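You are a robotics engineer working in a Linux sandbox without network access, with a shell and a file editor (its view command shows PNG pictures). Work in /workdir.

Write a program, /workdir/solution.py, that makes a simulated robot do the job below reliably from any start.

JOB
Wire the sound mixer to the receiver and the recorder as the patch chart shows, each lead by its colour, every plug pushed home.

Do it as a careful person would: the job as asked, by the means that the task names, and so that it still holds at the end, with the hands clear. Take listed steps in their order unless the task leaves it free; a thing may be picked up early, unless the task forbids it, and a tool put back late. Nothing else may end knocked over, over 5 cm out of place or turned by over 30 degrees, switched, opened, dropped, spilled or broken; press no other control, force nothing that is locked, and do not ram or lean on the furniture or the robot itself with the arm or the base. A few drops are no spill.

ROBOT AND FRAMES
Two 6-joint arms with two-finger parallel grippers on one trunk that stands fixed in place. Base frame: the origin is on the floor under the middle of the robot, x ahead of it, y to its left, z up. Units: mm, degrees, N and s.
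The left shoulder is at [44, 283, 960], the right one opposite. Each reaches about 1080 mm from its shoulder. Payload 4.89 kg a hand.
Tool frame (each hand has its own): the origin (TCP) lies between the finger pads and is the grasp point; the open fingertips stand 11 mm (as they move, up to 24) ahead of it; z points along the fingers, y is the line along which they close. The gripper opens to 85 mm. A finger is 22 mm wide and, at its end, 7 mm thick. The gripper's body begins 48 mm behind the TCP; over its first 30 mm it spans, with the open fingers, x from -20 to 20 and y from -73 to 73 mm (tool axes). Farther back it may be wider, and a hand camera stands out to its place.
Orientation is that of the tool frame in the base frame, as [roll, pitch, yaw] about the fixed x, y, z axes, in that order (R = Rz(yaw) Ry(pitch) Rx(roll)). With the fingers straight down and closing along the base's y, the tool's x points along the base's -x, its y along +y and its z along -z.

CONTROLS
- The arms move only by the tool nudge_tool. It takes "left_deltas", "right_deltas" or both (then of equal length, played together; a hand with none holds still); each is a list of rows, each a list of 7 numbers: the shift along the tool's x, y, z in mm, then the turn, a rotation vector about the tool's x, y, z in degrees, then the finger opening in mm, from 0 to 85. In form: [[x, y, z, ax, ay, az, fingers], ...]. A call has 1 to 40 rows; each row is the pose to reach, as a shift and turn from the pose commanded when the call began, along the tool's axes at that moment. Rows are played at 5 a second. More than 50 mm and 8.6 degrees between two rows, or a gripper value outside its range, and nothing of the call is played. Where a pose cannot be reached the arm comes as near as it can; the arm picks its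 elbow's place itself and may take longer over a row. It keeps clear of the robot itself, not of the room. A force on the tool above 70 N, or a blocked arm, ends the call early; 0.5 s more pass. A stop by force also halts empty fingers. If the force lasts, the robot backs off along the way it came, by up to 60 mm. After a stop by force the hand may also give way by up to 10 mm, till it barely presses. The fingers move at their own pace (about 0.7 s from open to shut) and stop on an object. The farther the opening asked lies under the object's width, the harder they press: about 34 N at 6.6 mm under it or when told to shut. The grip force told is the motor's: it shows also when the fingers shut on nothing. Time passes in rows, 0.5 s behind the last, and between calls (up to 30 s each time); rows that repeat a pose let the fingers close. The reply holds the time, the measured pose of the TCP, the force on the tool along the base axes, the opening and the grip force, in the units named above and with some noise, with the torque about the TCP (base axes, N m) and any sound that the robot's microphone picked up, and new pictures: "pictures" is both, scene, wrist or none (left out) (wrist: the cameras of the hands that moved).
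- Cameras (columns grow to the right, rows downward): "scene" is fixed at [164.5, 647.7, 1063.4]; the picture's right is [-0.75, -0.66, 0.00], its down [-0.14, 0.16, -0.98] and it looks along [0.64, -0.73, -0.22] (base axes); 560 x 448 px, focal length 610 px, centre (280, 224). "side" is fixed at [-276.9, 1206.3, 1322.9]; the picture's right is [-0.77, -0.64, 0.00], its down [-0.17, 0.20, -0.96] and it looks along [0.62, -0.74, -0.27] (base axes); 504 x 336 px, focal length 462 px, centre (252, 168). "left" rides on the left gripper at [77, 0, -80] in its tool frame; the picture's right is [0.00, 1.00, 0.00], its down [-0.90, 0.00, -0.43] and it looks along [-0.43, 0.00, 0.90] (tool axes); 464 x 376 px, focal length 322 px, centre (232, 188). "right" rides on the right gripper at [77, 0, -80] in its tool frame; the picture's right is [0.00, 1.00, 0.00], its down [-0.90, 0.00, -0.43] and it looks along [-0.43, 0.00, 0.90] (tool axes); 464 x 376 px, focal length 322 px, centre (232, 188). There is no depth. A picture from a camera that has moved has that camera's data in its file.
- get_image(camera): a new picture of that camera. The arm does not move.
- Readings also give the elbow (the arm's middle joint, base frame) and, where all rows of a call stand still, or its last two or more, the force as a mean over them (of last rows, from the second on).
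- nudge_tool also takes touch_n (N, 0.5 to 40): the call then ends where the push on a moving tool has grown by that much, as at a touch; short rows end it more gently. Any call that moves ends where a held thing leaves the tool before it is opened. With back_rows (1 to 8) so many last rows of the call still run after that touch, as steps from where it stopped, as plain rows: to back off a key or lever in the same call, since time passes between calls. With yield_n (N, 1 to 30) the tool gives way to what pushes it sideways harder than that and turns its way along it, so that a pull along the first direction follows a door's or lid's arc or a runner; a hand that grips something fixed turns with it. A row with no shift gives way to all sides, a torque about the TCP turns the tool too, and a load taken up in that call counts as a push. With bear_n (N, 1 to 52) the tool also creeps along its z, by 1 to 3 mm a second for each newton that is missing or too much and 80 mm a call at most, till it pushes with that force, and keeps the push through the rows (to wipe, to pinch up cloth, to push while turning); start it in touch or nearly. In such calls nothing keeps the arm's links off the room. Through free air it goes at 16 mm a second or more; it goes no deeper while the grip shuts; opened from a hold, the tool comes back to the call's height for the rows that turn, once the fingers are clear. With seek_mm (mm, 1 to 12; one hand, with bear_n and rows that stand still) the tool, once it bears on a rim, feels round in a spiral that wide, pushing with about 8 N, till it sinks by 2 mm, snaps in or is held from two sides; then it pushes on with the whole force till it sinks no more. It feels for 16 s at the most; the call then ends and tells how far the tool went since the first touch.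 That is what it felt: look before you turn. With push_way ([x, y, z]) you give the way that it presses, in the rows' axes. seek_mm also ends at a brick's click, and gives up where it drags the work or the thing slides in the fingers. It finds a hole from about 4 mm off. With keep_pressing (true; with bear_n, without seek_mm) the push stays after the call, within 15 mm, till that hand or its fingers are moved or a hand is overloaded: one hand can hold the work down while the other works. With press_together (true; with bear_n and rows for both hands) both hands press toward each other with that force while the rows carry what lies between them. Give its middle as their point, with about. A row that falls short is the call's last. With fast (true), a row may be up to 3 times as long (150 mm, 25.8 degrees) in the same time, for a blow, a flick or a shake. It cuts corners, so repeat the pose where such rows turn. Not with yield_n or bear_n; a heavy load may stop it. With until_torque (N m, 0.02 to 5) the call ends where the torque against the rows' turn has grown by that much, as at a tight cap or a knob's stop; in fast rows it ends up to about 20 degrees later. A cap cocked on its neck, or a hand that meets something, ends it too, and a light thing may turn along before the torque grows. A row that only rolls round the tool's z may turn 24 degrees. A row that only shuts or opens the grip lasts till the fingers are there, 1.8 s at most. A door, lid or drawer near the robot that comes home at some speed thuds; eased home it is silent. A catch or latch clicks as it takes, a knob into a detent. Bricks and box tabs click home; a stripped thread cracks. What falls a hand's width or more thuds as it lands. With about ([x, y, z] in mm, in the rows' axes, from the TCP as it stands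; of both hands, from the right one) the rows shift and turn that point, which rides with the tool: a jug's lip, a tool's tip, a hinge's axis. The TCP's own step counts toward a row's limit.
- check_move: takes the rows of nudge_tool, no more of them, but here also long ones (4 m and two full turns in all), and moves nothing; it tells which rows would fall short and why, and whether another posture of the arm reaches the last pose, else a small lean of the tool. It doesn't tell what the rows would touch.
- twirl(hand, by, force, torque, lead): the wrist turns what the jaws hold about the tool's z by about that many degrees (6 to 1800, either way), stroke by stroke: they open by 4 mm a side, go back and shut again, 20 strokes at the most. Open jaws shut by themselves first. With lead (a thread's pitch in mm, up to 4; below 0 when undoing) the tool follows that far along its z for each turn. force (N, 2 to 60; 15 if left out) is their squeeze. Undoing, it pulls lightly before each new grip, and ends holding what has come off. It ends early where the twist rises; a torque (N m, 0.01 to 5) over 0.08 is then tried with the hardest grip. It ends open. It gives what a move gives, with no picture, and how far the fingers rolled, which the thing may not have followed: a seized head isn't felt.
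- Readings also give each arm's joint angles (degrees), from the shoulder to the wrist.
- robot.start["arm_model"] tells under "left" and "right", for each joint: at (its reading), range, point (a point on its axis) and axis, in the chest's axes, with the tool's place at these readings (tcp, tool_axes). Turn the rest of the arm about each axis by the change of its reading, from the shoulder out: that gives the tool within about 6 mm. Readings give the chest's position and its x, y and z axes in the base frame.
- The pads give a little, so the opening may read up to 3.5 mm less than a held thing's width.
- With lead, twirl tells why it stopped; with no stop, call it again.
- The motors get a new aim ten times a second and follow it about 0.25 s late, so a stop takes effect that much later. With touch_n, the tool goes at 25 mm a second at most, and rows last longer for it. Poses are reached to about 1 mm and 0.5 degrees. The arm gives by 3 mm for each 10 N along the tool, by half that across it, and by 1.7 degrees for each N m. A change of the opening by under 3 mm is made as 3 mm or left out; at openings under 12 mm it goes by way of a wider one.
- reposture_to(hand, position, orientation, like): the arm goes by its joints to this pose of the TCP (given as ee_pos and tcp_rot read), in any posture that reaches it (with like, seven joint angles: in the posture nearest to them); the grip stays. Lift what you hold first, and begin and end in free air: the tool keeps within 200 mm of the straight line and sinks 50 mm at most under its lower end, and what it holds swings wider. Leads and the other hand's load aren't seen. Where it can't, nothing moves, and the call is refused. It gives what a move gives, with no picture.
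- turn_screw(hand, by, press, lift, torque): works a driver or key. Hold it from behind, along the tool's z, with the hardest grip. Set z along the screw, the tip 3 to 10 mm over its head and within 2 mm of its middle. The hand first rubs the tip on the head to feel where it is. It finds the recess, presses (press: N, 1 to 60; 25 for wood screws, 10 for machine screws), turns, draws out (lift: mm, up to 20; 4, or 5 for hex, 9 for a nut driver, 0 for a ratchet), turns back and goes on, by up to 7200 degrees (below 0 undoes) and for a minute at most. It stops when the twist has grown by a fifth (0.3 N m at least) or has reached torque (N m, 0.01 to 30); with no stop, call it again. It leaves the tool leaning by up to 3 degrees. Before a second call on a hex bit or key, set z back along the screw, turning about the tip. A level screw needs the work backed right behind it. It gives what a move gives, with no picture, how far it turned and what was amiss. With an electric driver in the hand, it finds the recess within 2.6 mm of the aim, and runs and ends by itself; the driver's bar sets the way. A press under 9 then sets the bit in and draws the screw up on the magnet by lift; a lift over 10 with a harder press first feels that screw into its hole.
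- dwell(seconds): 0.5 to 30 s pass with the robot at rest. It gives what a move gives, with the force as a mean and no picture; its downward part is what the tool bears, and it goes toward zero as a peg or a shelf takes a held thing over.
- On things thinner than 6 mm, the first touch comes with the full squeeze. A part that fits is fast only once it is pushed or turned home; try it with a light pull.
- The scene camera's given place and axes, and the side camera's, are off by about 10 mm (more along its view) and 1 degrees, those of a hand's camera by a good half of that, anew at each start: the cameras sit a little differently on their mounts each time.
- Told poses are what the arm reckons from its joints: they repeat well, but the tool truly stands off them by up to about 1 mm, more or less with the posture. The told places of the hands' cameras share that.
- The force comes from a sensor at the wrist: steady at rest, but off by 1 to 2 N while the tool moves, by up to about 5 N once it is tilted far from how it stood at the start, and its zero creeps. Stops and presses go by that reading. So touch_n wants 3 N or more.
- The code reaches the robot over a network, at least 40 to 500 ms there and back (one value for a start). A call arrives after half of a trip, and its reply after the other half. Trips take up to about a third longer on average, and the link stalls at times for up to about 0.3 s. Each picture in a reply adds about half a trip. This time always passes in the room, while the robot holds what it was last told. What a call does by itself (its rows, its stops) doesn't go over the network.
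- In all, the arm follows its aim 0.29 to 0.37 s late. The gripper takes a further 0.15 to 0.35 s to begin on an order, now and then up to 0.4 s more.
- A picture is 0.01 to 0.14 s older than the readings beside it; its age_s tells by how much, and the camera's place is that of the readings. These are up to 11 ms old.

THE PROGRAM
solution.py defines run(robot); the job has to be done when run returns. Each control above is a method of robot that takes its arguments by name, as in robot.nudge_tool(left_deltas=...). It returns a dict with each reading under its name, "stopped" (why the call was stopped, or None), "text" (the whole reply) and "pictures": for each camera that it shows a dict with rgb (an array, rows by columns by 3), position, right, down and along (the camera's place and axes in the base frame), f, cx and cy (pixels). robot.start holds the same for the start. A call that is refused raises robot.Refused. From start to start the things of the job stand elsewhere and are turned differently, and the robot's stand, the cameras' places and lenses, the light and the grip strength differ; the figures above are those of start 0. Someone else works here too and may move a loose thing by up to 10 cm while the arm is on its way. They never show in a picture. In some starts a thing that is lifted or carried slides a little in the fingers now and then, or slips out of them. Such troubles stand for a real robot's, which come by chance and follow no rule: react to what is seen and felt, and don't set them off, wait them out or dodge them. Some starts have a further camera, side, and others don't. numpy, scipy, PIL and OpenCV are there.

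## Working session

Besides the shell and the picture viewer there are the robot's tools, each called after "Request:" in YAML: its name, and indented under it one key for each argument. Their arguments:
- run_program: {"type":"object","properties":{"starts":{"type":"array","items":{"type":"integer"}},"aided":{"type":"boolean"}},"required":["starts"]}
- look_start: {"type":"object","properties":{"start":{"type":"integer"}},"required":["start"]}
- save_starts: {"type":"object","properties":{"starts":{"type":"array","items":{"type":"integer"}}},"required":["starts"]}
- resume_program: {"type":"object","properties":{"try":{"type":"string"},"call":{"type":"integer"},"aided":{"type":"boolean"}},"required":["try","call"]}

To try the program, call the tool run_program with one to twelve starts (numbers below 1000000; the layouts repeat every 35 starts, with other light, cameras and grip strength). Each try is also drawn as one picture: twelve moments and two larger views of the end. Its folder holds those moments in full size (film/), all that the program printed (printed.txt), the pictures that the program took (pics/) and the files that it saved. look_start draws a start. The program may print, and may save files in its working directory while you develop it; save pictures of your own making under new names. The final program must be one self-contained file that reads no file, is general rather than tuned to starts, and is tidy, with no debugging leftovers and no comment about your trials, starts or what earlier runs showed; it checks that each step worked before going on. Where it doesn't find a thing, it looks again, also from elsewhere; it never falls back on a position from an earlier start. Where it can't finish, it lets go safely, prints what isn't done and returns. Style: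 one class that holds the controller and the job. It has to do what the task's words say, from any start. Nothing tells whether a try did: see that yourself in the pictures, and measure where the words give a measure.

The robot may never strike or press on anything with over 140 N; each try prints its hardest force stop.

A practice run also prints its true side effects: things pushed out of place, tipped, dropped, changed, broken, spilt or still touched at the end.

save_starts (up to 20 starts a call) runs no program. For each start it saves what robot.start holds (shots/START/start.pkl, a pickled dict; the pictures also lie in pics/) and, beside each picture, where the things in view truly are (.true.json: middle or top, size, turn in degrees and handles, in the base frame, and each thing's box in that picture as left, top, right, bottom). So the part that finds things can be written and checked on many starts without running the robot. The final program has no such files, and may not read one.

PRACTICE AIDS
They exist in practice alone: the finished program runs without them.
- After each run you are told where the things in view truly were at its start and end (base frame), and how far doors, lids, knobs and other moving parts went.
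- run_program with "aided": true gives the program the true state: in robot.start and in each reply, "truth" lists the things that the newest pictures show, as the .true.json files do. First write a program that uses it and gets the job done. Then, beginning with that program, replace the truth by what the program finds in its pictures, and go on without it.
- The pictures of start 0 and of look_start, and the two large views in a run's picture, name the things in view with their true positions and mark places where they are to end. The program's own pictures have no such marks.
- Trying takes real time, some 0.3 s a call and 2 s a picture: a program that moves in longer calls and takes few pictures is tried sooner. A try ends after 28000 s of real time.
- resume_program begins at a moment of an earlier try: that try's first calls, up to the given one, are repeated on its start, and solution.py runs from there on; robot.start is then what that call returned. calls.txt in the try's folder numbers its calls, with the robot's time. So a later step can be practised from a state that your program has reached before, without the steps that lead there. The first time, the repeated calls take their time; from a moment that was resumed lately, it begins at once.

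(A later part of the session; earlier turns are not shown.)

```bash
cd /workdir; cat runs/02[678]_*/printed.txt | wc -c; md5sum solution.py runs/02[678]_*/solution.py | cut -d' ' -f1 | sort | uniq -c
python3 - <<'E'
import glob,cv2,numpy as np
rows=[]
for s in range(1025,1035):
    fs=sorted(glob.glob(f'runs/028_start{s}/pics/*.png'),key=lambda f:int(f.split('/')[-1].split('_')[0]))[-3:]
    ims=[]
    for f in fs:
        im=cv2.resize(cv2.imread(f)[70:260][::-1,::-1],None,fx=0.72,fy=0.72,interpolation=cv2.INTER_AREA).copy()
        cv2.putText(im,str(s),(4,14),0,0.5,(0,255,255),1); ims.append(im)
    rows.append(np.hstack(ims))
cv2.imwrite('dev/o.png',np.hstack([np.vstack(rows[:5]),np.vstack(rows[5:])]))
E
grep -n "#" solution.py | grep -v -- "-----"; grep -n "print\|open(\|truth\|import" solution.py
```

```text
0
     36 7f912b230b1a41db7507adc8aed43592
17:# The patch chart: each lead's colour, with its socket on the mixer and its other socket.
25:# How far each socket lies to the left of the middle of its box.
35:# How much table there is in front of the boxes.
38:# A plug, along its axis from the barrel's middle: black boot, coloured barrel, bare pin.
46:# Changes of [yaw, roll, tilt] that may bring a view within reach, the slightest first.
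263:            band[:, 1::2] += 0.01  # a blank stretch would have no defined correlation
519:    # How far the hand may lean away from a box that a plug lies beside, and how far it may then stand off the plug.
521:    # Where along a lying plug the fingers may come down, and how wide they then stand.
8:from itertools import product
9:from types import SimpleNamespace
11:import cv2
12:import numpy as np
13:from scipy import ndimage
14:from scipy.optimize import least_squares
15:from scipy.spatial.transform import Rotation
1504:            print(f'Stopped: {trouble}.')
1513:                print(f'Not done: the {colour} plug is not known to be home in {label} of the {name}.')
```

View /workdir/dev/o.png

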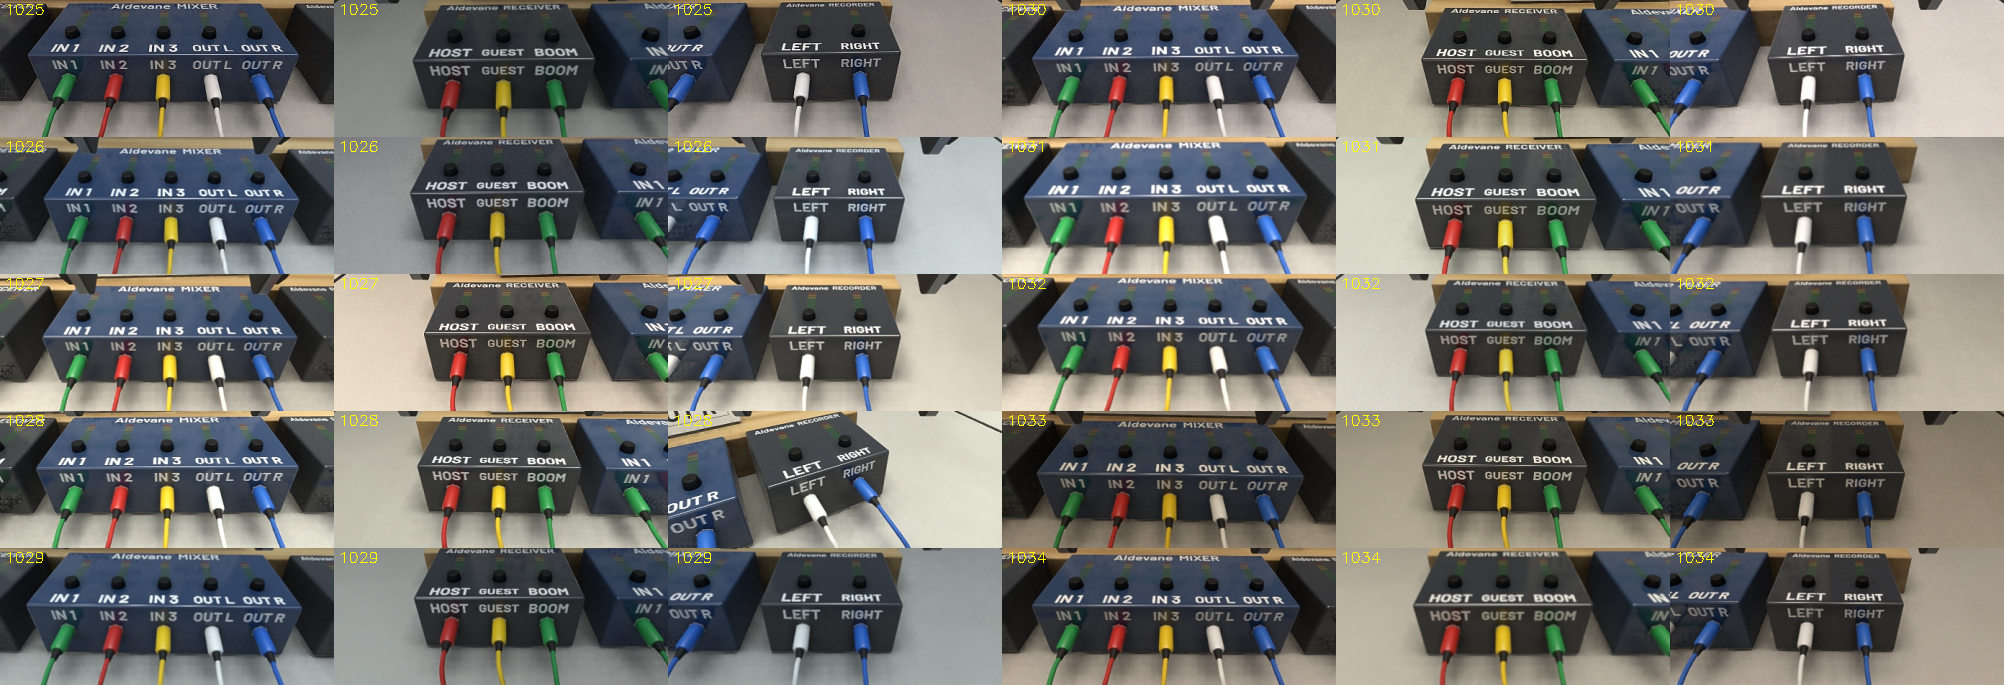

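```bash
cd /workdir; cp solution.py /tmp/final_solution.py; cat >> solution.py <<'E'


class Faulty(Patcher):
    def follow_box(self, name, hand, view):
        raise LookupError('a fault put in to test giving up')


def run(robot):
    Faulty(robot).run()
E
```

```text
(no output)
```

Request:
run_program:
  starts: [400]
  aided: true

```text
start 400: the program ran to its end; ended at 418 s after 172 calls; force stops 0; side effects: none; picture: runs/029_start400/film.png
truly, at the start (base frame, mm): red jack lead middle [728.0, 209.0, 743.0]; red jack plug middle [739.0, 442.0, 747.0], turned -2.0 degrees; red jack plug middle [716.0, -24.0, 747.0], turned -2.0 degrees; yellow jack lead middle [647.0, 225.0, 743.0]; yellow jack plug middle [650.0, 458.0, 747.0], turned 0.0 degrees; yellow jack plug middle [643.0, -8.0, 747.0], turned 0.0 degrees; green jack lead middle [774.0, 110.0, 743.0]; green jack plug middle [774.0, 343.0, 747.0], turned 0.0 degrees; green jack plug middle [774.0, -123.0, 747.0], turned 0.0 degrees; white jack lead middle [666.0, -7.0, 743.0]; white jack plug middle [675.0, 226.0, 747.0], turned -2.0 degrees; white jack plug middle [658.0, -240.0, 747.0], turned -2.0 degrees; blue jack lead middle [741.0, -58.0, 743.0]; blue jack plug middle [735.0, 175.0, 747.0], turned 2.0 degrees; blue jack plug middle [746.0, -291.0, 747.0], turned 2.0 degrees; sound recorder middle [865.0, -192.0, 780.0], turned -92.0 degrees
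truly, at the end (base frame, mm): red jack lead middle [734.0, 333.0, 743.0]; red jack plug middle [740.0, 566.0, 747.0], turned 0.0 degrees; red jack plug middle [721.0, 101.0, 747.0], turned -2.0 degrees; yellow jack lead middle [685.0, 311.0, 743.0]; yellow jack plug middle [704.0, 542.0, 747.0], turned 0.0 degrees; yellow jack plug middle [647.0, 81.0, 747.0], turned -8.0 degrees; green jack lead middle [766.0, 358.0, 743.0]; green jack plug middle [777.0, 590.0, 747.0], turned -1.0 degrees; green jack plug middle [763.0, 126.0, 747.0], turned 2.0 degrees; white jack lead middle [693.0, -211.0, 743.0]; white jack plug middle [676.0, 21.0, 747.0], turned 5.0 degrees; white jack plug middle [704.0, -444.0, 747.0], turned 0.0 degrees; blue jack lead middle [673.0, -204.0, 746.0]; blue jack plug middle [740.0, -33.0, 747.0], turned 98.0 degrees; blue jack plug middle [741.0, -419.0, 747.0], turned 17.0 degrees; battery box middle [680.0, -795.0, 754.0], turned -98.0 degrees
Stopped: a fault put in to test giving up.
Not done: the red plug is not known to be home in IN 2 of the mixer.
Not done: the red plug is not known to be home in HOST of the receiver.
Not done: the yellow plug is not known to be home in IN 3 of the mixer.
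Not done: the yellow plug is not known to be home in GUEST of the receiver.
Not done: the green plug is not known to be home in IN 1 of the mixer.
Not done: the green plug is not known to be home in BOOM of the receiver.
Not done: the white plug is not known to be home in OUT L of the mixer.
Not done: the white plug is not known to be home in LEFT of the recorder.
Not done: the blue plug is not known to be home in OUT R of the mixer.
Not done: the blue plug is not known to be home in RIGHT of the recorder.
```

```bash
cd /workdir; cp /tmp/final_solution.py solution.py; md5sum solution.py runs/028_start1034/solution.py; tail -22 solution.py
```

```text
7f912b230b1a41db7507adc8aed43592  solution.py
7f912b230b1a41db7507adc8aed43592  runs/028_start1034/solution.py
                break

    def run(self):
        try:
            self.find_boxes()
            self.learn_labels()
            self.patch()
        except (LookupError, self.robot.Refused) as trouble:
            print(f'Stopped: {trouble}.')
        for hand in HANDS:
            if self.opening[hand] == 0:
                self.shift(hand, (self.table_z() + FINGERTIP - self.pose(hand)[2]) * UP, touch_n=5)
                self.release(hand)
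        for hand in HANDS:
            self.park(hand)
        for (name, label), colour in self.colour_of.items():
            if (name, label) not in self.done:
                print(f'Not done: the {colour} plug is not known to be home in {label} of the {name}.')


def run(robot):
    Patcher(robot).run()
```

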